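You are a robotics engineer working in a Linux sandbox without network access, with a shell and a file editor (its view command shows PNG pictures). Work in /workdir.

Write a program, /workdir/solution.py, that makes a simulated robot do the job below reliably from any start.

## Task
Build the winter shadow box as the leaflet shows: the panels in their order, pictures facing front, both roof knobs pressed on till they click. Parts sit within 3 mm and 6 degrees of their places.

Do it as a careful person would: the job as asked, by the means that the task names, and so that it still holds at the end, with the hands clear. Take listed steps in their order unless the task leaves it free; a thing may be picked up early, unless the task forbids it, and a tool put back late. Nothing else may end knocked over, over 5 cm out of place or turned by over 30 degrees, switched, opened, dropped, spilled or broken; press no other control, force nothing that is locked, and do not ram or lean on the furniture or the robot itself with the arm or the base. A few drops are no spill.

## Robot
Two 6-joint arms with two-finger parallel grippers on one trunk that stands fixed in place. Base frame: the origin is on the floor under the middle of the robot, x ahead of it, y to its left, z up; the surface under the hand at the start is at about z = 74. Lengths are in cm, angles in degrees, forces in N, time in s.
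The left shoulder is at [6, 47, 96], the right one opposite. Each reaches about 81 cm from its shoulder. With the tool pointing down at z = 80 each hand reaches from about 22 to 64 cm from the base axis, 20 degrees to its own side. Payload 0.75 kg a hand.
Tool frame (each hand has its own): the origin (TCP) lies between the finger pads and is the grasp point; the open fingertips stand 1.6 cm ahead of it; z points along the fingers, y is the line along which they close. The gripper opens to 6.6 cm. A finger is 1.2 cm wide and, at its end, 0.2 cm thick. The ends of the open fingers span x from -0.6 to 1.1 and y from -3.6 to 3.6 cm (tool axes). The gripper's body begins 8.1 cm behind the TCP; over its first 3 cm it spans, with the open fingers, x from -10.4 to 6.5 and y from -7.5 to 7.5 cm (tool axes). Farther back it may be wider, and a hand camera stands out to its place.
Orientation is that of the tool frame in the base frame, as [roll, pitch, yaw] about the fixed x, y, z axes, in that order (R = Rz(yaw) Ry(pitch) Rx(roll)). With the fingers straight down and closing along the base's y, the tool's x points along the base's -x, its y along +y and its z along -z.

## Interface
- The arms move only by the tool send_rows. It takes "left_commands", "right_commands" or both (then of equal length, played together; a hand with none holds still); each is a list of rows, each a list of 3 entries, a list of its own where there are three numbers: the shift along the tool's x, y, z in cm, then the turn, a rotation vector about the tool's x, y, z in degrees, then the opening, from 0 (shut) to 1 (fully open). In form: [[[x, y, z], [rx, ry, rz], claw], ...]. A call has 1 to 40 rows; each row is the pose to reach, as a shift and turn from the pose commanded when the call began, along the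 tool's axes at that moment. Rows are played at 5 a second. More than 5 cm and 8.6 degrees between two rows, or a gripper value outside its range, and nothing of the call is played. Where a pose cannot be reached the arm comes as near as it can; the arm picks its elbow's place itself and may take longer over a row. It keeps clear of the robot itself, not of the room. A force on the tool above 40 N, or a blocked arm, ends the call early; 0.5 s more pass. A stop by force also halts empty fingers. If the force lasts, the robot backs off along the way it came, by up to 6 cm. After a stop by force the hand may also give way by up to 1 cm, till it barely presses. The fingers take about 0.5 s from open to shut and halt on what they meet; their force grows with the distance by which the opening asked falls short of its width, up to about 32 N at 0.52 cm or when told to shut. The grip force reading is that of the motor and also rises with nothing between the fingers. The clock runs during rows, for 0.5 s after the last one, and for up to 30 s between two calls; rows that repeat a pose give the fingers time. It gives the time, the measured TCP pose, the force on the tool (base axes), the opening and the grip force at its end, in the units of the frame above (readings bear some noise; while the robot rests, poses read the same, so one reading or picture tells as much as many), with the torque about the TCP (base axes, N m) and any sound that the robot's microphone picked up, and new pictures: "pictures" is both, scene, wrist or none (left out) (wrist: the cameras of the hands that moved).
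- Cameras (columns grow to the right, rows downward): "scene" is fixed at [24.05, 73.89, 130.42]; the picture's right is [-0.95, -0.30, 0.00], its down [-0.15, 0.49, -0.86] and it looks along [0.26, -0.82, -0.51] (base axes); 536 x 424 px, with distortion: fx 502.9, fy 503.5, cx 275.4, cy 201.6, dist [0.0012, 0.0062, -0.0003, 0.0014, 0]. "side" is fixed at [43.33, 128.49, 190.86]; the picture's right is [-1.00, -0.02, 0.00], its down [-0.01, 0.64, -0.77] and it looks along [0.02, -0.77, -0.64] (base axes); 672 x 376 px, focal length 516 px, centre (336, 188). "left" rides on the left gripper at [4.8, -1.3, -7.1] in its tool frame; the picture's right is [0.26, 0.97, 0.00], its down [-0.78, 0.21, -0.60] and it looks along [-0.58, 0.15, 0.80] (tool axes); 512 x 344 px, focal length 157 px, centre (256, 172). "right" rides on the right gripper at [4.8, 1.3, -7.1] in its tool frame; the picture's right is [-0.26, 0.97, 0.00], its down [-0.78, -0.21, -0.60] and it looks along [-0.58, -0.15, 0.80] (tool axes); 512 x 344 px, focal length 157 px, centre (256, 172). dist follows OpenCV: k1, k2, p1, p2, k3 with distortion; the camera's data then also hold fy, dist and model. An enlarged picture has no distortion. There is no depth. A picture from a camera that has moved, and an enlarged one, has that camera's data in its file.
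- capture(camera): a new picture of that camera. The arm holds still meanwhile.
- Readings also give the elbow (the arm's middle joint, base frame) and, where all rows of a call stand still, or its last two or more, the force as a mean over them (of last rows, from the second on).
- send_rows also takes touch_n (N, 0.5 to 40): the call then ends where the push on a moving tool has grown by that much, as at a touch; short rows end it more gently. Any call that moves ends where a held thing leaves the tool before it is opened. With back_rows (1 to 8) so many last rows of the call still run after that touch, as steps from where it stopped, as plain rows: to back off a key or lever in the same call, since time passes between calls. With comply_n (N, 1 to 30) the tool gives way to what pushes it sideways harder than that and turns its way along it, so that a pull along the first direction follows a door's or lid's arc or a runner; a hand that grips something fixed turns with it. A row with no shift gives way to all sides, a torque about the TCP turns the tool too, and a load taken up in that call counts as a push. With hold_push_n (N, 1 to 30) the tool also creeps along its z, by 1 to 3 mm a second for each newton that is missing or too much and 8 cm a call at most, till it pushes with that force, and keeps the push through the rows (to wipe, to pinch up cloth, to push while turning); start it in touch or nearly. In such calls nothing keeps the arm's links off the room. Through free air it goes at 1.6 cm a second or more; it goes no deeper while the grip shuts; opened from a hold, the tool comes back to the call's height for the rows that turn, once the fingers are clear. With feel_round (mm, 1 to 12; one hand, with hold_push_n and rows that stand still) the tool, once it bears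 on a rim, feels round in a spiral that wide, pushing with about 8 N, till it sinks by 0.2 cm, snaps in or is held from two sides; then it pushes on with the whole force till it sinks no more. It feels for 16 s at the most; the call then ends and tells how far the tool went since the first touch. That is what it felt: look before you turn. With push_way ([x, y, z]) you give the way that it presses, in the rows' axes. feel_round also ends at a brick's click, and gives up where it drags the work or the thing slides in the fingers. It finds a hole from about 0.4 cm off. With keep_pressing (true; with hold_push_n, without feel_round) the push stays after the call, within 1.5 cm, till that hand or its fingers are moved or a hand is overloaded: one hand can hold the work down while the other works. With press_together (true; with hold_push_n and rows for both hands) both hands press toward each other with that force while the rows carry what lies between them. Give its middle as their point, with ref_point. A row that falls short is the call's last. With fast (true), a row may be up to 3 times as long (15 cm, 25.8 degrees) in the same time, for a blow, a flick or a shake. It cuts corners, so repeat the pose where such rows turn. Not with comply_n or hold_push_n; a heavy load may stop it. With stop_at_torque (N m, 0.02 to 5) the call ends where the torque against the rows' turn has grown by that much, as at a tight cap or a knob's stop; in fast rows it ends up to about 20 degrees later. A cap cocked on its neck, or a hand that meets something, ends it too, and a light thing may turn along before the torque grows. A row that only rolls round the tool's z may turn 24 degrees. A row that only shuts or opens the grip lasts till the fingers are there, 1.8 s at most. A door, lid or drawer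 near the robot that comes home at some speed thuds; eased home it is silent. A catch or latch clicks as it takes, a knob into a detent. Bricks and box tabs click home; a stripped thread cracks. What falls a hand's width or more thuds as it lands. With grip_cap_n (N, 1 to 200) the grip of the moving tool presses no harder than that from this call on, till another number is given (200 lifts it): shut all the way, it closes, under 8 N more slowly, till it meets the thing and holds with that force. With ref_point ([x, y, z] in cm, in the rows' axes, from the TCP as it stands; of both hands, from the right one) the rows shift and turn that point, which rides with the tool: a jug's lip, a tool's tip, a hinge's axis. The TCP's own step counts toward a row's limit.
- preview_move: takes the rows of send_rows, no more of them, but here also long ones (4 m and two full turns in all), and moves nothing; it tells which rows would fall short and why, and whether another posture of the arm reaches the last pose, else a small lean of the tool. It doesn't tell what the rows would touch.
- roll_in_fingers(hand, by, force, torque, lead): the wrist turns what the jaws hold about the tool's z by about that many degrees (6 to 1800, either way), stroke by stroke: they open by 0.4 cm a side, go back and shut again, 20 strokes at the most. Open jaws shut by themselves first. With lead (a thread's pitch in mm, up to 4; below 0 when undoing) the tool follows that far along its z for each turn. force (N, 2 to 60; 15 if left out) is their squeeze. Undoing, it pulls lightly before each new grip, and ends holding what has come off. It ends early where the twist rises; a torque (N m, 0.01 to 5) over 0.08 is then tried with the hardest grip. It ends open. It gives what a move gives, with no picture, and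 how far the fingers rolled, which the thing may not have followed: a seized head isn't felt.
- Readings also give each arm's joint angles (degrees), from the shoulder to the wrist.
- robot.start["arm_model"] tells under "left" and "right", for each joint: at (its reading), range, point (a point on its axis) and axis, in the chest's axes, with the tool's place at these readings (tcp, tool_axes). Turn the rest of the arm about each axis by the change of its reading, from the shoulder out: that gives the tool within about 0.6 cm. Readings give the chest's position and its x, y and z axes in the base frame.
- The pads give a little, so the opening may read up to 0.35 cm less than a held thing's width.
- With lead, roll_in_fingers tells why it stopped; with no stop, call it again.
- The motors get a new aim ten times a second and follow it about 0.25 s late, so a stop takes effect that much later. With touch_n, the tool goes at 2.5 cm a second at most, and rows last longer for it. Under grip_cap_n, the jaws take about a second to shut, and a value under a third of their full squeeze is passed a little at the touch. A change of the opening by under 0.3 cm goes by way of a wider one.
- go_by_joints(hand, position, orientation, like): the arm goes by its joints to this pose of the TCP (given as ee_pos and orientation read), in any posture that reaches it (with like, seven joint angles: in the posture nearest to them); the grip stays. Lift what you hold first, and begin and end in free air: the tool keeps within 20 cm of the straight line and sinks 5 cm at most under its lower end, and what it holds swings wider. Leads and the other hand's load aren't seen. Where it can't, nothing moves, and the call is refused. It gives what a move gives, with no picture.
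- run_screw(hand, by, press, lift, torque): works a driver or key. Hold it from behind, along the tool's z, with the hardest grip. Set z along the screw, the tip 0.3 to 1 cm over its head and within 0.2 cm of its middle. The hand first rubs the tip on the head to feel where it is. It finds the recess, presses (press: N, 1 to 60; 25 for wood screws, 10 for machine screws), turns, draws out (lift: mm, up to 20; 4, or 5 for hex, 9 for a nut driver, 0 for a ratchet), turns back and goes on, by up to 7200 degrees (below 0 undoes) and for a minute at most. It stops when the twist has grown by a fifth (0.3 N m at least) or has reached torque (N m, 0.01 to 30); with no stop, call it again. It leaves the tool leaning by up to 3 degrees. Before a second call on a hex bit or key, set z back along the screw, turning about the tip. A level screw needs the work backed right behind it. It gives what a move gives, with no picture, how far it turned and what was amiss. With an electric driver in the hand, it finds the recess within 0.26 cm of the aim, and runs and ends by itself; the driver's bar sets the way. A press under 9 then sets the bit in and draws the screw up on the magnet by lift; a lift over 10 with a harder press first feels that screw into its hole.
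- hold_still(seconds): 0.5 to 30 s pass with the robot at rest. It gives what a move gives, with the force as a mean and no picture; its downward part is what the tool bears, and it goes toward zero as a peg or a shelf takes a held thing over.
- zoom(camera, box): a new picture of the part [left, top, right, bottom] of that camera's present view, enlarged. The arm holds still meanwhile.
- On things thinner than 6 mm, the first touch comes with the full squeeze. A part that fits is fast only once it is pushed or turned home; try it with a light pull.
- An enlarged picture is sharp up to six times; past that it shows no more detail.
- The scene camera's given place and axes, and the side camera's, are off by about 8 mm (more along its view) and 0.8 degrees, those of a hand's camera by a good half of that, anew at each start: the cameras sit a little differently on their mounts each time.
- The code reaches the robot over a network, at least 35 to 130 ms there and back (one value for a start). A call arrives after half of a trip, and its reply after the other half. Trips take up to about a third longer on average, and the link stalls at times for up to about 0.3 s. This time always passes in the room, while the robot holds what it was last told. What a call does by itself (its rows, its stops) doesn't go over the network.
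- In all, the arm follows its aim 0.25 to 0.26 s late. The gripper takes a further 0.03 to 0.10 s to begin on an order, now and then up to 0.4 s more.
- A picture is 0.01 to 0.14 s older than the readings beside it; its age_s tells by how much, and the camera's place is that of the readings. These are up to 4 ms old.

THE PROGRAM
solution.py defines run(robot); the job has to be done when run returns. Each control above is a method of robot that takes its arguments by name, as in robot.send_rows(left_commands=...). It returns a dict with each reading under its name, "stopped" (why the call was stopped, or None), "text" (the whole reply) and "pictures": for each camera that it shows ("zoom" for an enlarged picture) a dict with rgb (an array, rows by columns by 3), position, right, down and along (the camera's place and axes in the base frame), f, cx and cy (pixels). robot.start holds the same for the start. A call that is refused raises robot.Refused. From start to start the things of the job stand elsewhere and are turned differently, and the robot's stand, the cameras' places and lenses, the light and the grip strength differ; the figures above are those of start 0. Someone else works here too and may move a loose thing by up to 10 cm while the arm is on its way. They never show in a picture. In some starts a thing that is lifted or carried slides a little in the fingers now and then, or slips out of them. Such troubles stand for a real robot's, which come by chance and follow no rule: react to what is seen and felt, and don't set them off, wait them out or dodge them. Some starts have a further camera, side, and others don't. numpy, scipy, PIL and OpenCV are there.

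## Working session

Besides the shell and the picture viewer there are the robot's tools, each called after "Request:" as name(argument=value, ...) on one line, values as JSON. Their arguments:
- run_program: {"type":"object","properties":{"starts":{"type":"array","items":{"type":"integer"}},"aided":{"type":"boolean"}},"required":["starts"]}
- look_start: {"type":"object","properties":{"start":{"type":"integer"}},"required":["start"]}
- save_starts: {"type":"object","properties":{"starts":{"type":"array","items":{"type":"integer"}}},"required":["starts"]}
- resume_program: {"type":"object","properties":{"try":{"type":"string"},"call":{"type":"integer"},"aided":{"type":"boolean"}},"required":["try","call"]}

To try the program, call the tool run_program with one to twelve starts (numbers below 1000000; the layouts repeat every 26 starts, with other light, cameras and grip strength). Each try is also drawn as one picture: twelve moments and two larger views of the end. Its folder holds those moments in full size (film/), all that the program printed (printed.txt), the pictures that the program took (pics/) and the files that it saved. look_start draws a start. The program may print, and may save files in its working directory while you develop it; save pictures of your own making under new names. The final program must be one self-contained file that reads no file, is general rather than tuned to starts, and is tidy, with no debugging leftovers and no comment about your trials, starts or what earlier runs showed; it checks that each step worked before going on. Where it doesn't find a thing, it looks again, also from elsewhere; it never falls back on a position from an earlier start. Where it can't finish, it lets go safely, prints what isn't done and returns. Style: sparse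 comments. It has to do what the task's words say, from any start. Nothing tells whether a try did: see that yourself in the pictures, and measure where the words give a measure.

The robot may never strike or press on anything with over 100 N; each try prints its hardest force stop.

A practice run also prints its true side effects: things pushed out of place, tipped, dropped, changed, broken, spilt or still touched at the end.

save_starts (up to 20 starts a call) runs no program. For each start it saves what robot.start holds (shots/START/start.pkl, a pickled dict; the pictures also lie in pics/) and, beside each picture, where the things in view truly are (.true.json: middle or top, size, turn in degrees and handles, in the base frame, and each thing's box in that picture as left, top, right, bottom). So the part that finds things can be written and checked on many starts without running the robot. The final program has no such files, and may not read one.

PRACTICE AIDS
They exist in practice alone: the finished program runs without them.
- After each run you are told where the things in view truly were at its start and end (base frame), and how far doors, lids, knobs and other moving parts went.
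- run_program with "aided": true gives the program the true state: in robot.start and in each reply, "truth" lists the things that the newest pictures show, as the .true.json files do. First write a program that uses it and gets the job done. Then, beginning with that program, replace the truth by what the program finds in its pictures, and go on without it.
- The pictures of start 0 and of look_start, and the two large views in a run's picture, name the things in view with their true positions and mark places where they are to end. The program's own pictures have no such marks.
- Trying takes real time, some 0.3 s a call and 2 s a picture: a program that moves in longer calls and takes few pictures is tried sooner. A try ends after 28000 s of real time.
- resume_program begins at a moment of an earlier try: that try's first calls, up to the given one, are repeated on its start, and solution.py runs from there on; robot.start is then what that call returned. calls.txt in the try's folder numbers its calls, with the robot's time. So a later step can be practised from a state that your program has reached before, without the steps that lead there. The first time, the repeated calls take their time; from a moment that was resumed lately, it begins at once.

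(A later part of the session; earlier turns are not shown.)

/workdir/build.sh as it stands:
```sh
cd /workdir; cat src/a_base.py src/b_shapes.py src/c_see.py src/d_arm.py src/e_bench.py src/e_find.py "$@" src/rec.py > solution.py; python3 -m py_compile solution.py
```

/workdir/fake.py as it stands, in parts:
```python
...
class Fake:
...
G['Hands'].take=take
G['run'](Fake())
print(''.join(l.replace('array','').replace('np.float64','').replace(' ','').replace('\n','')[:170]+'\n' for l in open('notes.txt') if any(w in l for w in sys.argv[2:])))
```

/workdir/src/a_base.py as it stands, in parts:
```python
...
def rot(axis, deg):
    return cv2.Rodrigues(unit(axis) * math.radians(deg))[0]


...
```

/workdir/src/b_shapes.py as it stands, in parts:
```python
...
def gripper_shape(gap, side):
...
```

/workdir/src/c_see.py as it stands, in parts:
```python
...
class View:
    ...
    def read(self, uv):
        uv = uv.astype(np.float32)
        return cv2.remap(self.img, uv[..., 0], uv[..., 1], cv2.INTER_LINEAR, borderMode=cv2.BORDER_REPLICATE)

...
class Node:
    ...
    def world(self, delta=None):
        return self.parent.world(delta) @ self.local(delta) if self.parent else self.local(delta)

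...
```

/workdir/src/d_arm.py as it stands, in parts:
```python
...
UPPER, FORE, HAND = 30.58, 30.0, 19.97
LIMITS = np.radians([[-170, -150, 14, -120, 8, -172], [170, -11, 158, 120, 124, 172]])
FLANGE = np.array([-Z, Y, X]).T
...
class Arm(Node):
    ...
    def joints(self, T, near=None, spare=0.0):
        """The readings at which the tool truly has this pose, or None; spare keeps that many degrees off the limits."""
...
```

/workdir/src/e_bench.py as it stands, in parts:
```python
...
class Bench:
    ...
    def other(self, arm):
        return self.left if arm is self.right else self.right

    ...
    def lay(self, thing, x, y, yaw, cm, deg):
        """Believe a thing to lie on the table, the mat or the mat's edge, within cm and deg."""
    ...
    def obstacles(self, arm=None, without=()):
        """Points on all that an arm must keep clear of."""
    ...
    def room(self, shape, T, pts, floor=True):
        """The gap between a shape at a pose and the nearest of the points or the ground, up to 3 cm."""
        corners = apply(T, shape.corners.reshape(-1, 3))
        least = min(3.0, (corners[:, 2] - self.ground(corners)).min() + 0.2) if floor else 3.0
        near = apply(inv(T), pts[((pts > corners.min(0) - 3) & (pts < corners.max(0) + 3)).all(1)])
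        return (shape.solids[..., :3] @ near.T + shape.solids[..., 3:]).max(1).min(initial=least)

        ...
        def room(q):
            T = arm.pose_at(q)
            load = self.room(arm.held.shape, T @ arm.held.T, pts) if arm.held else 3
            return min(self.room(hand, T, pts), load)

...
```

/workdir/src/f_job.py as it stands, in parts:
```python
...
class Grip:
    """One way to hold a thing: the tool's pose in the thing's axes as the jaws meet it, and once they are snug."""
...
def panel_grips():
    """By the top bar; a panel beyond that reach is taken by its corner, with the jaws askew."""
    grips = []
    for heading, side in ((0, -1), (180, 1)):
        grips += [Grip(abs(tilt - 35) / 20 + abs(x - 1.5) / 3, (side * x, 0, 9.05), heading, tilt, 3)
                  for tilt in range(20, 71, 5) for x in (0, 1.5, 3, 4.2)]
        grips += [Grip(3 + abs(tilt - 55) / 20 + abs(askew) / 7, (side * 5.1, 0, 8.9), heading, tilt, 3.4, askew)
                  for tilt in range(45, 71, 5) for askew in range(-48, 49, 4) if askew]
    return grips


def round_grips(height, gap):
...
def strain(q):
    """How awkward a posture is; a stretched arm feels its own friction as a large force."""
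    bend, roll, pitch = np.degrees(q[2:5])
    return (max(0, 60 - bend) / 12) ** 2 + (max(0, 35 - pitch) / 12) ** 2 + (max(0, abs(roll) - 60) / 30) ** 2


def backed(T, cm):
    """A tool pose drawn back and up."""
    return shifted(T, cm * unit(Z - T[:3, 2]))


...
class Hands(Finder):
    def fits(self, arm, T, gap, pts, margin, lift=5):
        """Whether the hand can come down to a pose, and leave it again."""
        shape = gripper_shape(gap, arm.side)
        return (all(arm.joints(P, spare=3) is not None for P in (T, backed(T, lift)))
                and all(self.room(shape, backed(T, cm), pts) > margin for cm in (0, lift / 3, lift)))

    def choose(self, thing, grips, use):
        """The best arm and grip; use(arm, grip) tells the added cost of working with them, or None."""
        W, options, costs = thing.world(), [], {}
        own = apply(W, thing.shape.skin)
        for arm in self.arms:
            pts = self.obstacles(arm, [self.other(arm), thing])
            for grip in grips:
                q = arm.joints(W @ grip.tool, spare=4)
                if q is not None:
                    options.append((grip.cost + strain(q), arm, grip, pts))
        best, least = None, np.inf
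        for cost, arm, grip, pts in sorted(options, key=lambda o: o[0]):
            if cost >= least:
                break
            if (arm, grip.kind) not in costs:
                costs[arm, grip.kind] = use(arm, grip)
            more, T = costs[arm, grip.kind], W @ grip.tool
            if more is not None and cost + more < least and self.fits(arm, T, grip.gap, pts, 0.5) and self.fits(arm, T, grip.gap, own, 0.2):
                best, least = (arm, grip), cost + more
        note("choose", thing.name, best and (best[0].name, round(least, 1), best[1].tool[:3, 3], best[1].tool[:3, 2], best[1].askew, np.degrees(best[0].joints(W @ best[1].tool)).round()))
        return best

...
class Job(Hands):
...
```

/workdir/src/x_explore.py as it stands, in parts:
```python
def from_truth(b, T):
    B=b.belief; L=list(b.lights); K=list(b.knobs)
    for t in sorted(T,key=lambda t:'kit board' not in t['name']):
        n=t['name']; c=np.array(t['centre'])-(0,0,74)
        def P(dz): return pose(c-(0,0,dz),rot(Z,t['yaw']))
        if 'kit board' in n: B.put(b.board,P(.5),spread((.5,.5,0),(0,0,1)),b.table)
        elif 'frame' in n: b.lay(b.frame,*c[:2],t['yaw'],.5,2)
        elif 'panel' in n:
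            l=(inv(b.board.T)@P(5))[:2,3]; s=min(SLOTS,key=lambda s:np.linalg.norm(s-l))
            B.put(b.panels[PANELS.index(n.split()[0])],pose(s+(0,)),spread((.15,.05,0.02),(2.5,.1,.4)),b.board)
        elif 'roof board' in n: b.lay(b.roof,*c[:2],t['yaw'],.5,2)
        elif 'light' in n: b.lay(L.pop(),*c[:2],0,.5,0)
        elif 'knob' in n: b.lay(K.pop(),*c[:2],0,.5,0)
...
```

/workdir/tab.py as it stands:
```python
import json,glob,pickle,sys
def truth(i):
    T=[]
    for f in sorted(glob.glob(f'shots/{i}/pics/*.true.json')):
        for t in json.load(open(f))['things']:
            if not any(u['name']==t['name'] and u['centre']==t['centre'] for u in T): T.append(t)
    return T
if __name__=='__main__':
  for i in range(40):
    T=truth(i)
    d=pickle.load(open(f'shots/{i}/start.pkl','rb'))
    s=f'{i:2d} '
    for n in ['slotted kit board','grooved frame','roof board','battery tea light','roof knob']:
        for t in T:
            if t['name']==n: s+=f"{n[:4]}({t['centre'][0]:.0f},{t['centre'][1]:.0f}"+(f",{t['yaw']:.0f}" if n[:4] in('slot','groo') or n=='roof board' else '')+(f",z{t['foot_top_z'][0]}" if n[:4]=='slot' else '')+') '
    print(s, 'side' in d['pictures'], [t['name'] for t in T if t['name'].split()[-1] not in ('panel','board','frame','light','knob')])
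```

```bash
cd /workdir && python3 - <<'E'
s=open('src/x_explore.py').read()
s=s.replace("    for t in sorted(T,key","""    if not any('kit board' in t['name'] for t in T):
        c={t['name'].split()[0]:np.array(t['centre']) for t in T if 'panel' in t['name']}
        d=c['mountain']-c['arch']; yaw=math.degrees(math.atan2(d[1],d[0])); m=(c['mountain']+c['arch'])/2-rot(Z,yaw)@(0,4,0)
        T=T+[dict(name='kit board',centre=(m[0],m[1],75.1),yaw=yaw)]
    for t in sorted(T,key""")
open('src/x_explore.py','w').write(s)
s=open('src/f_job.py').read()
s=s.replace('''        return (all(arm.joints(P, spare=3) is not None for P in (T, backed(T, lift)))
                and all(self.room(shape, backed(T, cm), pts) > margin for cm in (0, lift / 3, lift)))''','''        return (all(arm.joints(P, spare=3) is not None for P in (T, backed(T, lift))) and self.room(shape, T, pts[:0]) > 0.5
                and all(self.room(shape, backed(T, cm), pts, False) > margin for cm in (0, lift / 3, lift)))''')
open('src/f_job.py','w').write(s)
E
sh build.sh src/f_job.py src/x_explore.py; python3 fake.py 5 choose | head -5;  python3 fake.py 6 TROU carry; python3 fake.py 15 TROU carry; python3 -c "
from tab import *
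for t in truth(5)+truth(15):
    if 'light' in t['name'] or 'shirt' in t['name']: print(t)"
```

```text
FAILED seat_light the tea light cannot be reached
cpu 5 wall 5
[415s]chooseframe('right',(2.7),([6.8,0.02,9.44]),([-0.,-0.26,-0.97]),0,([45.,-31.,48.,-12.,63.,-129.]))
[2673s]choosetealightNone
[2673s]choosetealightNone
cpu 5 wall 5
[1746s]carry14[30.0.]-90

cpu 5 wall 5
[417s]carry7[31.0.]-90

{'name': 'battery tea light', 'centre': [40.8, 17.8, 76.4], 'size': [3.7, 3.7, 3.7], 'yaw': -60.0, 'tilt': 0, 'foot_top_z': [74.6, 78.3], 'box': [286, 122, 305, 141]}
{'name': 'battery tea light', 'centre': [68.6, -8.4, 76.4], 'size': [3.7, 3.7, 3.7], 'yaw': 16.0, 'tilt': 0, 'foot_top_z': [74.6, 78.3], 'box': [168, 192, 176, 204]}
{'name': 'battery tea light', 'centre': [51.9, 20.6, 76.4], 'size': [3.7, 3.7, 3.7], 'yaw': 19.0, 'tilt': 0, 'foot_top_z': [74.6, 78.3], 'box': [13, 101, 44, 121]}
{'name': 'battery tea light', 'centre': [63.2, 37.3, 75.8], 'size': [3.7, 3.7, 3.7], 'yaw': -76.0, 'tilt': 0, 'foot_top_z': [74.0, 77.7]}
{'name': 'folded blue t-shirt', 'centre': [64.7, 70.1, 77.1], 'size': [18.9, 22.9, 2.1], 'yaw': -89.0, 'tilt': 0, 'foot_top_z': [76.1, 78.2], 'box': [210, 160, 277, 219]}
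{'name': 'folded blue t-shirt', 'centre': [65.7, 70.5, 75.0], 'size': [18.9, 22.9, 2.1], 'yaw': -91.0, 'tilt': 0, 'foot_top_z': [73.8, 76.2], 'box': [220, 157, 278, 191]}
```

```bash
cd /workdir && cat > t16.py <<'E'
import sys; sys.argv=['x','5']
src=open('fake.py').read(); exec(src[:src.index("G['run']")])
b=Job(Fake()); from_truth(b,start['truth']); b.lay(b.frame,30,0,-90,.1,.1)
for L in b.lights:
  W=L.world(); print(W[:3,3])
  if W[0,3]<60: continue
  for arm in b.arms:
    pts=b.obstacles(arm,[b.other(arm),L])
    for g in round_grips(.75,6.2):
        T=W@g.tool; q=arm.joints(T,spare=0)
        if q is not None: print(arm.name,g.kind,T[:3,2],np.degrees(q).round(),round(b.room(gripper_shape(6.2,arm.side),T,pts,False),2),round(b.room(gripper_shape(6.2,arm.side),T,pts[:0]),2))
E
python3 t16.py
```

```text
[68.6 -8.4 74.6]
right 55 [ 0.58  0.58 -0.57] [ 27. -12.  40.  63.  16. 108.] 0.83 -0.94
right -55 [ 0.58  0.58 -0.57] [ 28. -11.  38.  57.  17. -66.] 0.83 0.97
[40.8  17.8  74.36]
```

```bash
cd /workdir && python3 -c "
import pickle
d=pickle.load(open('shots/5/start.pkl','rb')); m=d['arm_model']['right']; print(m['range'],m['at'],m['point'][1])"
python3 - <<'E'
s=open('/workdir/src/f_job.py').read()
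s=s.replace('''    grips = []
    for tilt in (0, 8, -8, 16, -16, 25, -25, 35, -35, 45, -45, 55, -55):
        point = (0, 0, height + 0.5 * abs(math.sin(math.radians(tilt))))
        for heading in range(0, 360, 15):
            grips.append(Grip(abs(tilt) / 10 + 0.5 * (tilt < 0), point, heading, tilt, gap))
            grips[-1].kind = tilt
''','''    """From any side; at the end of the arm's reach the fingertips may stay a little short of the middle."""
    grips = []
    for tilt, short in [(t, 0) for t in (0, 8, -8, 16, -16, 25, -25, 35, -35, 45, -45, -52, -58)] + [(t, 0.1 * gap) for t in (45, -52, -58)]:
        for heading in range(0, 360, 10):
            point = rot(Z, heading) @ (-short * np.sign(tilt), 0, height + 0.5 * abs(math.sin(math.radians(tilt))))
            grips.append(Grip(abs(tilt) / 10 + 0.5 * (tilt < 0) + 10 * short, point, heading, tilt, gap))
            grips[-1].kind = tilt
''')
s=s.replace("q = arm.joints(W @ grip.tool, spare=4)","q = arm.joints(W @ grip.tool, spare=1)").replace("arm.joints(P, spare=3) is not None for P in (T, backed","arm.joints(P, spare=1) is not None for P in (T, backed")
s=s.replace('''    return (max(0, 60 - bend) / 12) ** 2 + (max(0, 35 - pitch) / 12) ** 2 + (max(0, abs(roll) - 60) / 30) ** 2''','''    spare = np.degrees(np.minimum(q - LIMITS[0], LIMITS[1] - q)).min()
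    return (np.maximum([(60 - bend) / 12, (35 - pitch) / 12, (abs(roll) - 60) / 30, (6 - spare) / 1.5], 0) ** 2).sum()''')
open('/workdir/src/f_job.py','w').write(s)
E
sh build.sh src/f_job.py src/x_explore.py; python3 fake.py 5 choose TROU| head -8;  python3 fake.py 23 choose TROU| head -8
```

```text
[[-175.0, 175.0], [-104.0, 70.0], [0.0, 0.0], [2.0, 178.0], [-175.0, 175.0], [-105.0, 126.0], [-175.0, 175.0]] [13.15, 8.19, 0.0, 88.42, -0.07, 84.1, 13.05] [6.0, -47.0, 0.0]
cpu 6 wall 6
[415s]chooseframe('right',(2.7),([6.8,0.02,9.44]),([-0.,-0.26,-0.97]),0,([45.,-31.,48.,-12.,63.,-129.]))
[2673s]choosetealightNone
[2673s]choosetealight('right',(22.6),([-0.87,-0.73,2.38]),([0.65,0.55,-0.53]),0,([29.,-13.,43.,77.,10.,-83.]))
[3697s]choosetealight('right',(4.7),([-0.73,-0.42,2.31]),([0.24,0.14,-0.96]),0,([31.,-54.,112.,28.,36.,67.]))
[47124s]choosetealight('left',(4.8),([-0.83,-0.15,2.31]),([0.27,0.05,-0.96]),0,([-47.,-46.,93.,23.,36.,105.]))
[63165s]chooseskypanel('left',(1.6),([-2.93,0.,9.88]),([0.71,-0.,-0.71]),0,([-31.,-28.,51.,-50.,53.,-94.]))
[78198s]choosemountainpanel('right',(0.6),([2.76,-0.,10.12]),([-0.57,0.,-0.82]),0,([0.,-34.,58.,38.,70.,77.]))
cpu 6 wall 6
[415s]chooseframe('right',(2.1),([6.8,-2.16,9.6]),([-0.,-0.5,-0.87]),0,([62.,-34.,58.,-32.,54.,74.]))
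[2462s]choosetealight('left',(9.2),([-0.82,-0.14,2.53]),([0.7,0.12,-0.71]),0,([-21.,-19.,49.,49.,29.,-69.]))
[3999s]choosetealight('left',(3.5),([-0.79,-0.29,2.31]),([0.26,0.09,-0.96]),0,([-25.,-43.,86.,19.,37.,121.]))
[53134s]chooseskypanel('left',(0.7),([-2.76,0.,10.12]),([0.57,-0.,-0.82]),0,([-22.,-30.,51.,-37.,61.,-96.]))
[68168s]choosemountainpanel('right',(7.9),([6.5,-0.23,9.73]),([-0.68,0.19,-0.71]),-16,([5.,-27.,49.,50.,60.,87.]))
[84203s]choosetowerpanel('left',(14.1),([-6.43,-0.61,9.47]),([0.63,0.53,-0.57]),40,([-16.,-23.,47.,-61.,31.,-102.]))
[100239s]choosecottagepanel('right',(0.9),([2.76,-0.,10.12]),([-0.57,0.,-0.82]),0,([12.,-34.,57.,39.,65.,85.]))
```

```bash
cd /workdir && sed -i 's/\[170, -11, 158, 120, 124, 172\]/[170, -9.2, 158, 120, 124, 172]/' src/d_arm.py && sh build.sh src/f_job.py src/x_explore.py; python3 fake.py 5 choose TROU| head -4
```

```text
cpu 6 wall 7
[415s]chooseframe('right',(2.7),([6.8,0.02,9.44]),([-0.,-0.26,-0.97]),0,([45.,-31.,48.,-12.,63.,-129.]))
[2673s]choosetealightNone
[2673s]choosetealight('right',(17.9),([-0.77,-0.64,2.46]),([0.6,0.51,-0.62]),0,([29.,-12.,37.,33.,16.,-39.]))
```

Request:
run_program(starts=[3,5,8,11,16,21,22,52], aided=true)

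```text
start 3: the program ran to its end; ended at 590 s after 330 calls; force stops 1, the hardest at 40 N; side effects: shadow snowman is still touched; picture: runs/011_start3/film.png
truly, at the start (base frame, cm): grooved frame middle [56.8, -1.2, 81.3], turned -91.0 degrees; arch panel middle [59.7, 15.9, 79.6], turned -91.0 degrees; snowman panel middle [65.8, -18.6, 79.6], turned -91.0 degrees; fir panel middle [45.5, 16.1, 79.6], turned -91.0 degrees; cottage panel middle [52.0, -18.4, 79.6], turned -91.0 degrees; tower panel middle [66.5, 15.8, 79.6], turned -91.0 degrees; mountain panel middle [59.0, -18.5, 79.6], turned -91.0 degrees; sky panel middle [52.3, 16.0, 79.6], turned -91.0 degrees; roof board middle [61.9, -40.1, 75.7], turned -120.0 degrees; battery tea light middle [41.2, 35.6, 76.4], turned -139.0 degrees; battery tea light middle [53.1, 34.5, 76.4], turned -172.0 degrees; roof knob middle [44.5, -20.1, 75.6], turned 89.0 degrees; roof knob middle [43.5, -29.8, 75.6], turned 133.0 degrees; slotted kit board middle [55.2, -1.2, 75.1], turned -91.0 degrees
truly, at the end (base frame, cm): grooved frame middle [30.0, -0.1, 80.7], turned -91.0 degrees; arch panel middle [58.6, 15.7, 79.6], turned -92.0 degrees; snowman panel middle [23.9, 0.0, 88.6], turned -91.0 degrees; fir panel middle [25.6, -0.1, 80.8], turned -91.0 degrees; cottage panel middle [27.4, 0.0, 80.8], turned -91.0 degrees; tower panel middle [66.0, 15.8, 79.6], turned -92.0 degrees; mountain panel middle [31.0, 0.0, 80.8], turned -91.0 degrees; sky panel middle [32.8, -0.1, 80.8], turned -91.0 degrees; roof board middle [60.3, -40.6, 75.7], turned -121.0 degrees; battery tea light middle [36.5, -4.2, 77.6], turned -75.0 degrees; battery tea light middle [36.6, 3.8,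 77.6], turned 172.0 degrees; roof knob middle [43.3, -20.2, 75.6], turned 88.0 degrees; roof knob middle [42.0, -29.9, 75.6], turned 131.0 degrees; slotted kit board middle [54.4, -1.6, 75.1], turned -92.0 degrees
FAILED insert the tower panel is not where it was
FAILED insert the right arm cannot reach
   ~~~~~~~~~^^^^^^
  File "solution.py", line 1473, in persist
    return step(*args)
  File "solution.py", line 1420, in insert
    self.bring(arm, at(WALL_TOP - 3.2), at(h), pace=0.8, learn=False)
    ~~~~~~~~~~^^^^^^^^^^^^^^^^^^^^^^^^^^^^^^^^^^^^^^^^^^^^^^^^^^^^^^^
  File "solution.py", line 1232, in bring
    stopped = arm.glide(*(self.frame.world() @ place @ inv(arm.held.T) for place in places), **options)
  File "solution.py", line 796, in glide
    return self.play(self.line(goals, pace), **options)
                     ~~~~~~~~~^^^^^^^^^^^^^
  File "solution.py", line 790, in line
    raise Trouble("the %s arm cannot reach" % self.name)
<run_path>.Trouble: the right arm cannot reach

cpu 86 wall 981

start 5: the program ran to its end; ended at 135 s after 56 calls; force stops 0; side effects: shadow light1 is still touched; picture: runs/011_start5/film.png
truly, at the start (base frame, cm): grooved frame middle [49.8, -15.0, 81.3], turned 89.0 degrees; arch panel middle [59.8, 1.8, 79.6], turned -91.0 degrees; snowman panel middle [65.9, -32.7, 79.6], turned -91.0 degrees; fir panel middle [45.5, 2.0, 79.6], turned -91.0 degrees; cottage panel middle [52.1, -32.5, 79.6], turned -91.0 degrees; tower panel middle [66.5, 1.7, 79.6], turned -91.0 degrees; mountain panel middle [59.1, -32.6, 79.6], turned -91.0 degrees; sky panel middle [52.4, 1.9, 79.6], turned -91.0 degrees; roof board middle [55.9, -56.1, 75.6], turned 139.0 degrees; battery tea light middle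 [40.8, 17.8, 76.4], turned -60.0 degrees; battery tea light middle [68.6, -8.4, 76.4], turned 16.0 degrees; roof knob middle [45.8, -35.7, 75.6], turned -2.0 degrees; roof knob middle [43.7, -43.0, 75.6], turned 57.0 degrees; slotted kit board middle [55.3, -15.4, 75.1], turned -91.0 degrees
truly, at the end (base frame, cm): grooved frame middle [30.2, -0.4, 80.7], turned -90.0 degrees; arch panel middle [59.8, 1.8, 79.6], turned -91.0 degrees; snowman panel middle [65.9, -32.7, 79.6], turned -91.0 degrees; fir panel middle [45.5, 2.0, 79.6], turned -91.0 degrees; cottage panel middle [52.1, -32.5, 79.6], turned -91.0 degrees; tower panel middle [66.5, 1.7, 79.6], turned -91.0 degrees; mountain panel middle [59.1, -32.6, 79.6], turned -91.0 degrees; sky panel middle [52.4, 1.9, 79.6], turned -91.0 degrees; roof board middle [55.9, -56.1, 75.6], turned 139.0 degrees; battery tea light middle [40.8, 17.8, 76.4], turned -60.0 degrees; battery tea light middle [33.5, -23.1, 87.1], turned 102.0 degrees; roof knob middle [45.8, -35.8, 75.6], turned -2.0 degrees; roof knob middle [43.7, -43.0, 75.6], turned 57.0 degrees; slotted kit board middle [55.3, -15.4, 75.1], turned -91.0 degrees
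FAILED seat_light the tea light cannot be brought to its place
                        ~~^^^^^^^^^^^^^^^^^^
  File "solution.py", line 1511, in go
    try: b.persist(f,*a)
         ~~~~~~~~~^^^^^^
  File "solution.py", line 1473, in persist
    return step(*args)
  File "solution.py", line 1357, in seat_light
    arm, place = self.over(light, round_grips(0.75, 6.2), turns((*ring, FLOOR), 24), 4.9, 3.5, ((35, 35), (25, 35), (35, 50), (20, 50)))
                 ~~~~~~~~~^^^^^^^^^^^^^^^^^^^^^^^^^^^^^^^^^^^^^^^^^^^^^^^^^^^^^^^^^^^^^^^^^^^^^^^^^^^^^^^^^^^^^^^^^^^^^^^^^^^^^^^^^^^^^^
  File "solution.py", line 1344, in over
    raise Trouble("the %s cannot be brought to its place" % thing.name)
<run_path>.Trouble: the tea light cannot be brought to its place

cpu 11 wall 189

start 8: the program ran to its end; ended at 744 s after 414 calls; force stops 0; side effects: shadow knob1 is still touched; shadow knob1 does not stay where it was left; picture: runs/011_start8/film.png
truly, at the start (base frame, cm): grooved frame middle [38.4, -6.5, 81.1], turned 47.0 degrees; arch panel middle [59.7, 15.2, 79.6], turned -90.0 degrees; snowman panel middle [66.3, -19.2, 79.6], turned -90.0 degrees; fir panel middle [45.5, 15.2, 79.6], turned -90.0 degrees; cottage panel middle [52.5, -19.2, 79.6], turned -90.0 degrees; tower panel middle [66.5, 15.2, 79.6], turned -90.0 degrees; mountain panel middle [59.5, -19.2, 79.6], turned -90.0 degrees; sky panel middle [52.3, 15.2, 79.6], turned -90.0 degrees; roof board middle [66.4, -42.3, 75.7], turned -64.0 degrees; battery tea light middle [44.5, 26.7, 76.4], turned -169.0 degrees; battery tea light middle [66.2, 30.5, 76.4], turned -175.0 degrees; roof knob middle [45.0, -21.0, 75.6], turned 90.0 degrees; roof knob middle [45.0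, -29.0, 75.6], turned 90.0 degrees; slotted kit board middle [55.5, -2.0, 75.1], turned -90.0 degrees
truly, at the end (base frame, cm): grooved frame middle [29.7, 3.0, 80.7], turned -89.0 degrees; arch panel middle [21.7, 2.9, 80.8], turned -89.0 degrees; snowman panel middle [23.5, 3.0, 80.8], turned -88.0 degrees; fir panel middle [25.3, 2.9, 80.8], turned -89.0 degrees; cottage panel middle [27.1, 3.1, 80.8], turned -89.0 degrees; tower panel middle [71.9, 17.1, 77.2], turned -90.0 degrees; mountain panel middle [30.7, 3.2, 80.8], turned -89.0 degrees; sky panel middle [32.5, 3.2, 80.8], turned -89.0 degrees; roof board middle [27.1, 3.0, 87.0], turned -89.0 degrees; battery tea light middle [36.3, -0.8, 77.6], turned -122.0 degrees; battery tea light middle [36.1, 7.1, 77.6], turned 38.0 degrees; roof knob middle [45.0, -21.0, 75.6], turned 90.0 degrees; roof knob middle [27.3, 7.6, 91.9], turned -20.0 degrees; slotted kit board middle [55.5, -2.0, 75.1], turned -90.0 degrees
FAILED insert the tower panel is not where it was
FAILED insert the fir panel cannot be reached
FAILED insert the arch panel cannot be reached
FAILED press_knob the knob is not to be seen
n step(*args)
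  File "solution.py", line 1446, in press_knob
    self.sink(arm, place, PEG_TOP - WALL_TOP - ROOF_THICK + 0.35, keys, (0.06, 0.06, 0.15), scene)
    ~~~~~~~~~^^^^^^^^^^^^^^^^^^^^^^^^^^^^^^^^^^^^^^^^^^^^^^^^^^^^^^^^^^^^^^^^^^^^^^^^^^^^^^^^^^^^^
  File "solution.py", line 1351, in sink
    self.align(arm, shifted(place, (0, 0, start)), keys, within, pts)
    ~~~~~~~~~~^^^^^^^^^^^^^^^^^^^^^^^^^^^^^^^^^^^^^^^^^^^^^^^^^^^^^^^
  File "solution.py", line 1240, in align
    self.check(arm, arm.held, pts)
    ~~~~~~~~~~^^^^^^^^^^^^^^^^^^^^
  File "solution.py", line 1226, in check
    raise Trouble("the %s is not to be seen" % thing.name)
<run_path>.Trouble: the knob is not to be seen

cpu 118 wall 1213

start 11: the program ran to its end; ended at 421 s after 223 calls; force stops 8, the hardest at 40 N; side effects: shadow tower is still touched; picture: runs/011_start11/film.png
truly, at the start (base frame, cm): grooved frame middle [61.9, -7.2, 81.3], turned -84.0 degrees; arch panel middle [59.7, 10.2, 79.6], turned -90.0 degrees; snowman panel middle [66.3, -24.2, 79.6], turned -90.0 degrees; fir panel middle [45.5, 10.2, 79.6], turned -90.0 degrees; cottage panel middle [52.5, -24.2, 79.6], turned -90.0 degrees; tower panel middle [66.5, 10.2, 79.6], turned -90.0 degrees; mountain panel middle [59.5, -24.2, 79.6], turned -90.0 degrees; sky panel middle [52.3, 10.2, 79.6], turned -90.0 degrees; roof board middle [68.7, -45.4, 75.7], turned 85.0 degrees; battery tea light middle [41.2, -4.5, 76.4], turned -89.0 degrees; battery tea light middle [30.0, 4.7, 75.8], turned -38.0 degrees; roof knob middle [44.9, -27.1, 75.6], turned 86.0 degrees; roof knob middle [45.0, -34.0, 75.6], turned 90.0 degrees; slotted kit board middle [55.5, -7.0, 75.1], turned -90.0 degrees
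truly, at the end (base frame, cm): grooved frame middle [29.2, 0.0, 80.7], turned -92.0 degrees; arch panel middle [57.9, 11.2, 79.6], turned -88.0 degrees; snowman panel middle [65.7, -23.0, 79.6], turned -88.0 degrees; fir panel middle [43.6, 10.6, 79.6], turned -88.0 degrees; cottage panel middle [51.9, -23.5, 79.6], turned -88.0 degrees; tower panel middle [28.5, 0.5, 91.2], turned -93.0 degrees; mountain panel middle [30.2, -0.2, 80.8], turned -92.0 degrees; sky panel middle [32.0, -0.2, 80.8], turned -92.0 degrees; roof board middle [68.9, -44.1, 75.7], turned 87.0 degrees; battery tea light middle [35.6, -4.3, 77.6], turned 116.0 degrees; battery tea light middle [35.8, 3.8, 77.6], turned -55.0 degrees; roof knob middle [44.4, -26.7, 75.6], turned 88.0 degrees; roof knob middle [44.8, -33.6, 75.6], turned 92.0 degrees; slotted kit board middle [54.2, -6.2, 75.1], turned -88.0 degrees; shadow box leaflet middle [83.1, -8.6, 87.3], turned -90.0 degrees
FAILED insert the tower panel does not enter its groove
Traceback (most recent call last):
  File "solution.py", line 1563, in run
    try: _run(r)
         ~~~~^^^
  File "solution.py", line 1519, in run
    for p,y in zip(b.panels,GROOVES): go(b.insert,p,y)
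                                      ~~^^^^^^^^^^^^^^
  File "solution.py", line 1511, in go
    try: b.persist(f,*a)
         ~~~~~~~~~^^^^^^
  File "solution.py", line 1473, in persist
    return step(*args)
  File "solution.py", line 1411, in insert
    raise Trouble("the %s does not enter its groove" % panel.name)
<run_path>.Trouble: the tower panel does not enter its groove

cpu 50 wall 652

start 16: the program ran to its end; ended at 318 s after 162 calls; force stops 0; side effects: shadow sky is still touched; picture: runs/011_start16/film.png
truly, at the start (base frame, cm): grooved frame middle [45.3, -11.4, 81.1], turned 99.0 degrees; arch panel middle [64.7, 10.2, 79.6], turned -90.0 degrees; snowman panel middle [71.3, -24.2, 79.6], turned -90.0 degrees; fir panel middle [50.5, 10.2, 79.6], turned -90.0 degrees; cottage panel middle [57.5, -24.2, 79.6], turned -90.0 degrees; tower panel middle [71.5, 10.2, 79.6], turned -90.0 degrees; mountain panel middle [64.5, -24.2, 79.6], turned -90.0 degrees; sky panel middle [57.3, 10.2, 79.6], turned -90.0 degrees; roof board middle [64.8, -44.8, 75.7], turned -80.0 degrees; battery tea light middle [55.2, 34.0, 75.8], turned 120.0 degrees; battery tea light middle [47.9, 32.6, 76.2], turned -122.0 degrees; roof knob middle [50.0, -26.0, 75.6], turned 90.0 degrees; roof knob middle [50.0, -34.0, 75.6], turned 90.0 degrees; folded blue t-shirt middle [64.7, 70.0, 77.1], turned -89.0 degrees; folded blue t-shirt middle [65.7, 70.4, 75.0], turned -91.0 degrees; slotted kit board middle [60.5, -7.0, 75.1], turned -90.0 degrees
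truly, at the end (base frame, cm): grooved frame middle [30.9, 0.4, 80.9], turned -87.0 degrees; arch panel middle [64.7, 10.2, 79.6], turned -90.0 degrees; snowman panel middle [71.3, -24.2, 79.6], turned -90.0 degrees; fir panel middle [50.5, 10.2, 79.6], turned -90.0 degrees; cottage panel middle [57.5, -24.2, 79.6], turned -90.0 degrees; tower panel middle [71.5, 10.2, 79.6], turned -90.0 degrees; mountain panel middle [64.5, -24.2, 79.6], turned -90.0 degrees; sky panel middle [34.2, -0.1, 89.8], turned -89.0 degrees; roof board middle [64.8, -44.8, 75.7], turned -80.0 degrees; battery tea light middle [37.7, -3.2, 77.7], turned 117.0 degrees; battery tea light middle [37.2, 4.7, 77.9], turned 30.0 degrees; roof knob middle [50.0, -26.0, 75.6], turned 90.0 degrees; roof knob middle [50.0, -34.0, 75.6], turned 90.0 degrees; slotted kit board middle [60.5, -7.0, 75.1], turned -90.0 degrees; shadow box leaflet middle [87.4, -7.9, 87.3], turned -89.0 degrees
FAILED insert the sky panel does not enter its groove
Traceback (most recent call last):
  File "solution.py", line 1563, in run
    try: _run(r)
         ~~~~^^^
  File "solution.py", line 1519, in run
    for p,y in zip(b.panels,GROOVES): go(b.insert,p,y)
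                                      ~~^^^^^^^^^^^^^^
  File "solution.py", line 1511, in go
    try: b.persist(f,*a)
         ~~~~~~~~~^^^^^^
  File "solution.py", line 1473, in persist
    return step(*args)
  File "solution.py", line 1411, in insert
    raise Trouble("the %s does not enter its groove" % panel.name)
<run_path>.Trouble: the sky panel does not enter its groove

cpu 40 wall 481

start 21: the program ran to its end; ended at 109 s after 49 calls; force stops 0; side effects: none; picture: runs/011_start21/film.png
truly, at the start (base frame, cm): grooved frame middle [57.1, -2.0, 81.3], turned -90.0 degrees; arch panel middle [59.7, 15.2, 79.6], turned -90.0 degrees; snowman panel middle [66.3, -19.2, 79.6], turned -90.0 degrees; fir panel middle [45.5, 15.2, 79.6], turned -90.0 degrees; cottage panel middle [52.5, -19.2, 79.6], turned -90.0 degrees; tower panel middle [66.5, 15.2, 79.6], turned -90.0 degrees; mountain panel middle [59.5, -19.2, 79.6], turned -90.0 degrees; sky panel middle [52.3, 15.2, 79.6], turned -90.0 degrees; roof board middle [58.6, -38.2, 75.7], turned -103.0 degrees; battery tea light middle [35.5, -2.9, 75.8], turned 141.0 degrees; battery tea light middle [34.7, 5.3, 75.8], turned 14.0 degrees; roof knob middle [45.0, -21.0, 75.6], turned 90.0 degrees; roof knob middle [45.0, -29.0, 75.6], turned 90.0 degrees; slotted kit board middle [55.5, -2.0, 75.1], turned -90.0 degrees
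truly, at the end (base frame, cm): grooved frame middle [57.1, -2.0, 81.3], turned -90.0 degrees; arch panel middle [59.7, 15.2, 79.6], turned -90.0 degrees; snowman panel middle [66.3, -19.2, 79.6], turned -90.0 degrees; fir panel middle [45.5, 15.2, 79.6], turned -90.0 degrees; cottage panel middle [52.5, -19.2, 79.6], turned -90.0 degrees; tower panel middle [66.5, 15.2, 79.6], turned -90.0 degrees; mountain panel middle [59.5, -19.2, 79.6], turned -90.0 degrees; sky panel middle [52.3, 15.2, 79.6], turned -90.0 degrees; roof board middle [58.6, -38.2, 75.7], turned -103.0 degrees; battery tea light middle [32.6, -7.7, 75.8], turned 143.0 degrees; battery tea light middle [32.6, 23.7, 75.8], turned 148.0 degrees; roof knob middle [45.0, -21.0, 75.6], turned 90.0 degrees; roof knob middle [45.0, -29.0, 75.6], turned 90.0 degrees; slotted kit board middle [55.5, -2.0, 75.1], turned -90.0 degrees
t
    return step(*args)
  File "solution.py", line 1279, in clear_way
    self.park(light, round_grips(0.75, 6.2), swept)
    ~~~~~~~~~^^^^^^^^^^^^^^^^^^^^^^^^^^^^^^^^^^^^^^
  File "solution.py", line 1194, in park
    arm = self.fetch(thing, grips, lambda arm, grip: self.landing(arm, thing, grip.snug, grip.gap, self.table, spot(arm))[0])
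  File "solution.py", line 1161, in fetch
    self.take(thing, arm, grip)
    ~~~~~~~~~^^^^^^^^^^^^^^^^^^
  File "solution.py", line 1134, in take
    self.sight(arm, thing)
    ~~~~~~~~~~^^^^^^^^^^^^
  File "solution.py", line 1014, in sight
    raise Trouble("the %s is not where it was" % thing.name)
<run_path>.Trouble: the tea light is not where it was

cpu 12 wall 135

start 22: the program ran to its end; ended at 857 s after 476 calls; force stops 2, the hardest at 40 N; side effects: none; picture: runs/011_start22/film.png
truly, at the start (base frame, cm): grooved frame middle [37.6, -5.9, 81.1], turned 1.0 degrees; arch panel middle [59.7, 15.2, 79.6], turned -90.0 degrees; snowman panel middle [66.3, -19.2, 79.6], turned -90.0 degrees; fir panel middle [45.5, 15.2, 79.6], turned -90.0 degrees; cottage panel middle [52.5, -19.2, 79.6], turned -90.0 degrees; tower panel middle [66.5, 15.2, 79.6], turned -90.0 degrees; mountain panel middle [59.5, -19.2, 79.6], turned -90.0 degrees; sky panel middle [52.3, 15.2, 79.6], turned -90.0 degrees; roof board middle [63.6, -41.8, 75.7], turned -166.0 degrees; battery tea light middle [44.3, 28.6, 76.4], turned -42.0 degrees; battery tea light middle [65.3, 34.6, 76.4], turned -171.0 degrees; roof knob middle [45.0, -21.0, 75.6], turned 90.0 degrees; roof knob middle [45.0, -29.0, 75.6], turned 90.0 degrees; slotted kit board middle [55.5, -2.0, 75.1], turned -90.0 degrees
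truly, at the end (base frame, cm): grooved frame middle [29.4, -2.9, 80.7], turned -85.0 degrees; arch panel middle [21.5, -3.5, 80.8], turned -85.0 degrees; snowman panel middle [23.3, -3.3, 80.8], turned -86.0 degrees; fir panel middle [25.1, -3.3, 80.8], turned -85.0 degrees; cottage panel middle [26.9, -3.1, 80.8], turned -85.0 degrees; tower panel middle [28.7, -3.0, 80.8], turned -85.0 degrees; mountain panel middle [30.5, -2.8, 80.8], turned -85.0 degrees; sky panel middle [32.3, -2.6, 80.8], turned -85.0 degrees; roof board middle [26.9, -3.2, 87.0], turned -85.0 degrees; battery tea light middle [36.3, -6.4, 77.6], turned 40.0 degrees; battery tea light middle [35.6, 1.6, 77.6], turned 16.0 degrees; roof knob middle [27.5, -7.4, 87.4], turned -29.0 degrees; roof knob middle [25.4, 8.4, 75.0], turned -74.0 degrees; slotted kit board middle [54.7, -2.2, 75.1], turned -91.0 degrees; shadow box leaflet middle [82.1, -0.5, 87.3], turned -89.0 degrees
FAILED press_knob the knob is not where it was
cpu 122 wall 1468

start 52: the program ran to its end; ended at 831 s after 449 calls; force stops 0; side effects: none; picture: runs/011_start52/film.png
truly, at the start (base frame, cm): grooved frame middle [57.1, -2.0, 81.3], turned -90.0 degrees; arch panel middle [59.7, 15.2, 79.6], turned -90.0 degrees; snowman panel middle [66.3, -19.2, 79.6], turned -90.0 degrees; fir panel middle [45.5, 15.2, 79.6], turned -90.0 degrees; cottage panel middle [52.5, -19.2, 79.6], turned -90.0 degrees; tower panel middle [66.5, 15.2, 79.6], turned -90.0 degrees; mountain panel middle [59.5, -19.2, 79.6], turned -90.0 degrees; sky panel middle [52.3, 15.2, 79.6], turned -90.0 degrees; roof board middle [51.7, -40.0, 75.7], turned 83.0 degrees; battery tea light middle [53.2,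 33.1, 76.4], turned -91.0 degrees; battery tea light middle [29.7, 26.4, 75.8], turned -100.0 degrees; roof knob middle [45.0, -21.0, 75.6], turned 90.0 degrees; roof knob middle [45.0, -29.0, 75.6], turned 90.0 degrees; slotted kit board middle [55.5, -2.0, 75.1], turned -90.0 degrees
truly, at the end (base frame, cm): grooved frame middle [29.8, 1.0, 80.7], turned -88.0 degrees; arch panel middle [21.8, 0.9, 80.8], turned -88.0 degrees; snowman panel middle [23.6, 0.9, 80.8], turned -88.0 degrees; fir panel middle [25.4, 0.8, 80.8], turned -89.0 degrees; cottage panel middle [27.2, 1.0, 80.8], turned -88.0 degrees; tower panel middle [29.0, 1.1, 80.8], turned -88.0 degrees; mountain panel middle [30.8, 1.1, 80.8], turned -88.0 degrees; sky panel middle [32.6, 1.1, 80.8], turned -88.0 degrees; roof board middle [27.2, 0.8, 87.0], turned 91.0 degrees; battery tea light middle [35.7, -4.3, 78.1], turned 149.0 degrees; battery tea light middle [36.2, 5.2, 77.6], turned 105.0 degrees; roof knob middle [27.7, -3.7, 87.3], turned -12.0 degrees; roof knob middle [53.8, -29.2, 75.6], turned 90.0 degrees; slotted kit board middle [55.3, -2.0, 75.1], turned -90.0 degrees
FAILED seat_light the tea light is not where it was
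FAILED press_knob the knob is not where it was
FAILED press_knob the knob cannot be reached
cpu 134 wall 1391
```

```bash
cd /workdir && cat > nn.sh <<'E'
# compact notes: sh nn.sh run [from call] [to call]
awk -v a=${2:-0} -v b=${3:-99999} '{c=substr($1,2)+0; if(c>=a&&c<=b) print}' runs/$1/notes.txt | sed -E "s/np.float64//g; s/ panel//g; s/ camera//; s/'//g; s/array//g; s/stopped in //; s/\(the readings.*//; s/ [0-9]+s\]/]/; s/[][(),]/ /g; s/: 0\./ ./g; s/0\.([0-9])/.\1/g; s/([0-9]\.[0-9][0-9])[0-9]+/\1/g; s/  */ /g" | cut -c1-${W:-200}
E
for s in 3 8 11 22 52; do echo "== $s"; sh nn.sh 011_start$s | awk '/choose tower|choose snowman/{f=7} f>0 && !/ look /{print; f--; if(/in hand|TROUBLE/) f=0}' | head -14; done
```

```text
== 3
 163 choose tower left 1.8 -6.49 -.42 9.61 .68 .36 -.64 28 -11. -26. 51. -58. 46. -94. 
 169 take tower off -.07 -.11 -.13 -.21 .3 -.07 
 170 gap .92 -4.14 1.9 2.87 9.2
 171 lift None 3.4 0. -9.2 .87
 172 snug .87
 173 STOP row 5 left hand : the held thing left the tool; the commanded pose is now the measured one
 173 TROUBLE the tower has slipped from the fingers
 177 choose tower left 4.3 -4.43 0. 9.88 .71 -0. -.71 0 -12. -40. 45. -43. 59. -114. 
 179 TROUBLE the tower is not where it was
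 183 choose tower left 8.0 -5.8 0. 9.49 .87 -0. -.5 0 -7. -51. 47. -52. 65. -112. 
 186 TROUBLE the tower is not where it was
 251 choose snowman right 1.2 6.5 -.23 9.73 -.68 .19 -.71 -16 9. -26. 48. 49. 55. 88. 
 258 take snowman off .04 .09 .12 .11 .23 .11 
 259 gap .56 -18.91 -3.02 2.75 8.1
== 8
 163 choose tower left 1.6 -6.52 -.36 9.61 .7 .31 -.64 24 -12. -26. 51. -58. 46. -92. 
 174 take tower off -.04 .24 .12 .39 .02 .15 
 175 gap .82 -.55 .01 -3.85 7.8
 176 STOP row 9 left hand : the held thing left the tool; the commanded pose is now the measured one
 176 lift row 9 left hand : the held thing left the tool; the commanded pose is now the measured one .5 -.1 -.3 .0
 177 snug .0
 177 TROUBLE the tower has slipped from the fingers
 181 choose tower left 5.7 -5.63 0. 9.88 .71 -0. -.71 0 -12. -36. 44. -42. 57. -111. 
 184 TROUBLE the tower is not where it was
 188 choose tower left 8.8 -5.75 0. 9.62 .82 -0. -.57 0 -7. -46. 40. -43. 66. -116. 
 190 TROUBLE the tower is not where it was
 269 choose snowman right 1.4 6.48 -.28 9.73 -.66 .24 -.71 -20 8. -27. 49. 52. 52. 91. 
 275 take snowman off .1 .05 -.08 .23 -.18 -.04 
 276 gap .7 -1.9 -2.39 3.11 1.5
== 11
 190 choose tower left 11.5 -6.46 -.47 9.61 .65 .41 -.64 32 -19. -25. 48. -53. 39. -103. 
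 197 take tower off -.07 -.16 .05 -.31 -.06 -.02 
 198 gap 1.04 9.25 -3.03 -1.71 7.2
 199 lift None -2.9 -1.3 -9.4 .96
 200 snug .82
 201 STOP row 4 left hand : the force on the tool passed its limit at 40 N 
 202 STOP row 5 left hand : the force on the tool passed its limit at 40 N 
== 22
 176 choose tower left 1.4 -6.52 -.36 9.61 .7 .31 -.64 24 -12. -27. 52. -57. 45. -92. 
 187 take tower off .04 .04 -.09 .09 -.03 -.07 
 188 gap .76 -9.1 1.52 1.02 12.8
 189 lift None -3.3 -1.2 -7.8 .19
 190 snug .19
 191 watch 40 30 25
 194 in hand -5.08 -.02 9.33 est 28.89 .47 94.75 -89.8 true 29.1 .4 94.7 -9.0 2 
 273 choose snowman right 1.2 6.48 -.28 9.73 -.66 .24 -.71 -20 8. -27. 49. 51. 53. 89. 
 283 take snowman off .04 .14 .05 .21 .07 -.17 
 284 gap .65 11.38 1.71 -2.43 19.7
 285 lift None -1.1 2.1 -1.2 .62
 286 snug .49
 287 STOP row 4 right hand : the force on the tool passed its limit at 40 N 
 288 STOP row 4 right hand : the force on the tool passed its limit at 40 N 
== 52
 164 choose tower left 1.6 -6.54 -.31 9.61 .72 .26 -.64 20 -12. -25. 48. -54. 51. -90. 
 170 take tower off -0. .12 .1 .52 -.11 -.36 
 171 gap .63 -16.05 3.82 3.27 23.2
 172 lift None 7. -1.8 -11.3 .59
 173 snug .59
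 174 watch 40 30 25
 177 in hand -5.36 .08 9.32 est 28.93 1.49 94.7 -87.0 true 28.9 1.8 94.8 -87.0 4 
 263 choose snowman right 9.9 6.46 -.34 9.73 -.65 .29 -.71 -24 10. -27. 51. 50. 50. 94. 
 274 take snowman off -.01 .04 .01 .07 .07 .01 
 275 gap .79 4.92 .58 -4.19 12.6
 276 lift None -.7 1.7 -1.2 .59
 277 snug .17
 278 watch 40 30 25
 281 in hand 5.38 -.03 9.43 est 22.87 -.24 95.05 -86.7 true 23.1 -.1 95.3 -87.0 1 
```

```bash
cd /workdir && sed -i 's#s/0\\.(\[0-9\])/.\\1/g;#s/([ -])0\\.([0-9])/\\1.\\2/g;#' nn.sh && cat > rd.py <<'E'
# readings: python3 rd.py run hand from to
import pickle,sys,numpy as np
np.set_printoptions(precision=2,suppress=True,linewidth=200)
L=pickle.load(open(f'runs/{sys.argv[1]}/log.pkl','rb')); h=sys.argv[2]
for i in range(int(sys.argv[3]),int(sys.argv[4])+1):
    n,k,r=L[i]
    if n=='send_rows' and h+'_commands' in k:
        c=k[h+'_commands']; print(i,len(c),np.round(c[-1][0],1),r[h+'_ee_pos'],r[h+'_orientation'],r[h+'_force'],r[h+'_finger_gap'],r[h+'_gripper_force'],(r['stopped'] or '')[:50])
    elif len(sys.argv)>5 and isinstance(r,dict): print(i,n,k.get('camera'),[(t['centre'],t['yaw'],t['tilt']) for t in r.get('truth',[]) if sys.argv[5] in t['name']])
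E
python3 rd.py 011_start3 left 167 174; python3 rd.py 011_start8 left 170 177;  python3 rd.py 011_start11 left 195 203; python3 rd.py 011_start22 left 180 190
```

```text
167 5 [-1.2  0.2  2.7] [65.92, 23.45, 86.64] [177.2, -50.8, -60.1] [-15.9, 4.4, 3.5] 3.36 0.1 
169 5 [-1.   0.   2.3] [66.43, 22.41, 84.45] [177.5, -50.8, -59.9] [-18.7, 4.4, 3.3] 3.36 0.1 
170 3 [0. 0. 0.] [66.48, 22.38, 84.45] [177.8, -50.7, -60.2] [-2.0, 1.9, 3.5] 0.92 9.2 
171 9 [ 3.4  0.2 -2.7] [65.98, 22.34, 85.87] [176.1, -49.5, -59.4] [3.4, 0.0, -9.2] 0.87 8.5 
172 3 [0. 0. 0.] [66.0, 22.32, 85.97] [176.2, -49.5, -59.5] [3.7, -0.5, -7.6] 0.87 8.5 
173 24 [ 5.6 40.  -9.6] [64.66, 21.8, 92.12] [179.0, -51.8, -64.0] [-16.8, 3.6, 0.0] 0.0 15.9 stopped in row 5 (left hand): the held thing left 
174 3 [0. 0. 0.] [64.76, 21.79, 92.14] [179.2, -51.9, -64.1] [4.6, -1.1, 0.4] 1.99 0.0 
170 2 [-0.2  0.   0. ] [66.38, 21.86, 84.18] [-179.5, -50.2, -64.2] [-14.9, 2.6, 2.8] 3.39 0.1 
171 2 [ 0.3  0.4 -0.6] [65.71, 21.98, 83.24] [178.4, -49.3, -62.6] [15.8, -2.3, -4.8] 3.39 0.0 
172 2 [ 1.6 -0.6 -0.6] [66.3, 21.9, 84.15] [179.9, -49.8, -63.6] [-5.8, -0.2, -5.9] 3.39 0.0 
173 2 [-0.6  0.4  0.1] [65.83, 21.86, 83.75] [-179.9, -49.9, -64.5] [17.5, -3.9, -6.4] 3.39 0.1 
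174 2 [ 0.7 -0.5 -0.3] [65.94, 21.86, 84.04] [179.2, -49.8, -63.3] [0.8, -0.1, -7.5] 3.39 0.1 
175 3 [0. 0. 0.] [66.09, 21.92, 84.35] [179.8, -49.8, -63.8] [-6.5, 0.6, -0.5] 0.82 7.8 
176 9 [ 2.9 -0.1 -2.5] [66.1, 21.86, 87.87] [179.9, -50.1, -63.9] [0.5, -0.1, -0.3] 0.0 1.2 stopped in row 9 (left hand): the held thing left 
177 3 [0. 0. 0.] [66.1, 21.86, 87.87] [179.8, -50.1, -63.9] [0.9, -0.4, 0.2] 0.0 1.4 
196 5 [-1.  -0.1  2.2] [65.81, 15.86, 83.96] [-179.1, -49.3, -61.1] [-21.8, 8.5, 4.3] 3.4 0.1 
197 2 [ 0.8 -0.4 -0.9] [65.91, 15.95, 83.94] [-178.0, -49.3, -62.0] [11.7, -4.3, -3.0] 3.4 0.0 
198 3 [0. 0. 0.] [65.95, 16.05, 83.88] [-178.0, -49.4, -61.9] [8.5, -2.8, -0.2] 1.04 7.2 
199 9 [ 2.7 -0.2 -2.4] [65.61, 16.22, 85.43] [-179.8, -47.8, -60.7] [-2.9, -1.3, -9.4] 0.96 4.8 
200 3 [0. 0. 0.] [65.6, 16.24, 85.47] [-178.6, -47.5, -62.1] [3.5, -1.8, -9.1] 0.82 33.0 
201 20 [  1.9  37.1 -16.3] [64.75, 16.33, 85.78] [-178.2, -46.5, -64.5] [-19.9, 7.3, 0.0] 0.76 30.7 stopped in row 4 (left hand): the force on the too
202 39 [  4.7  36.3 -15.9] [64.41, 15.98, 86.3] [-176.3, -46.7, -67.1] [-2.6, 0.9, -0.2] 0.67 27.7 stopped in row 5 (left hand): the force on the too
203 6 [ 4.5 -0.7 -4.3] [64.03, 16.2, 86.52] [-177.7, -44.6, -65.9] [16.8, -8.6, -20.9] 0.6 25.6 
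180 5 [-0.9  0.2  3. ] [65.41, 22.39, 86.24] [-179.0, -49.5, -64.8] [-18.3, 5.3, 3.1] 3.38 0.0 
182 4 [-1.1 -0.1  2.1] [66.14, 21.75, 84.05] [-179.0, -49.8, -65.1] [-20.1, 5.4, 3.8] 3.38 0.1 
183 2 [ 0.9  0.2 -0.7] [66.04, 21.67, 83.99] [-178.9, -49.5, -65.2] [17.0, -1.9, -3.2] 3.38 0.0 
184 2 [ 0.1  0.2 -0.1] [65.74, 21.61, 83.45] [-179.7, -48.7, -64.4] [21.5, -3.7, -6.5] 3.38 0.0 
185 2 [ 0.3 -0.3 -0.4] [65.76, 21.56, 83.56] [-179.3, -49.1, -64.9] [23.3, -5.4, -5.9] 3.38 0.1 
186 2 [ 0.2 -0.2 -0.4] [65.82, 21.78, 83.92] [-179.3, -49.0, -64.2] [9.0, -3.7, -8.3] 3.38 0.0 
187 2 [-1.   0.3  1. ] [65.84, 21.68, 84.12] [-179.1, -49.1, -64.7] [-10.7, 1.3, 0.5] 3.38 0.0 
188 3 [0. 0. 0.] [65.89, 21.61, 84.35] [-177.5, -49.3, -67.2] [3.4, 0.5, 1.0] 0.76 12.8 
189 9 [ 4.4 -0.2 -3.5] [65.85, 21.47, 88.06] [-177.5, -49.2, -67.2] [-3.3, -1.2, -7.8] 0.19 19.4 
190 3 [0. 0. 0.] [65.87, 21.51, 88.14] [-177.3, -49.3, -67.3] [-1.0, -1.5, -6.9] 0.19 19.8 
```

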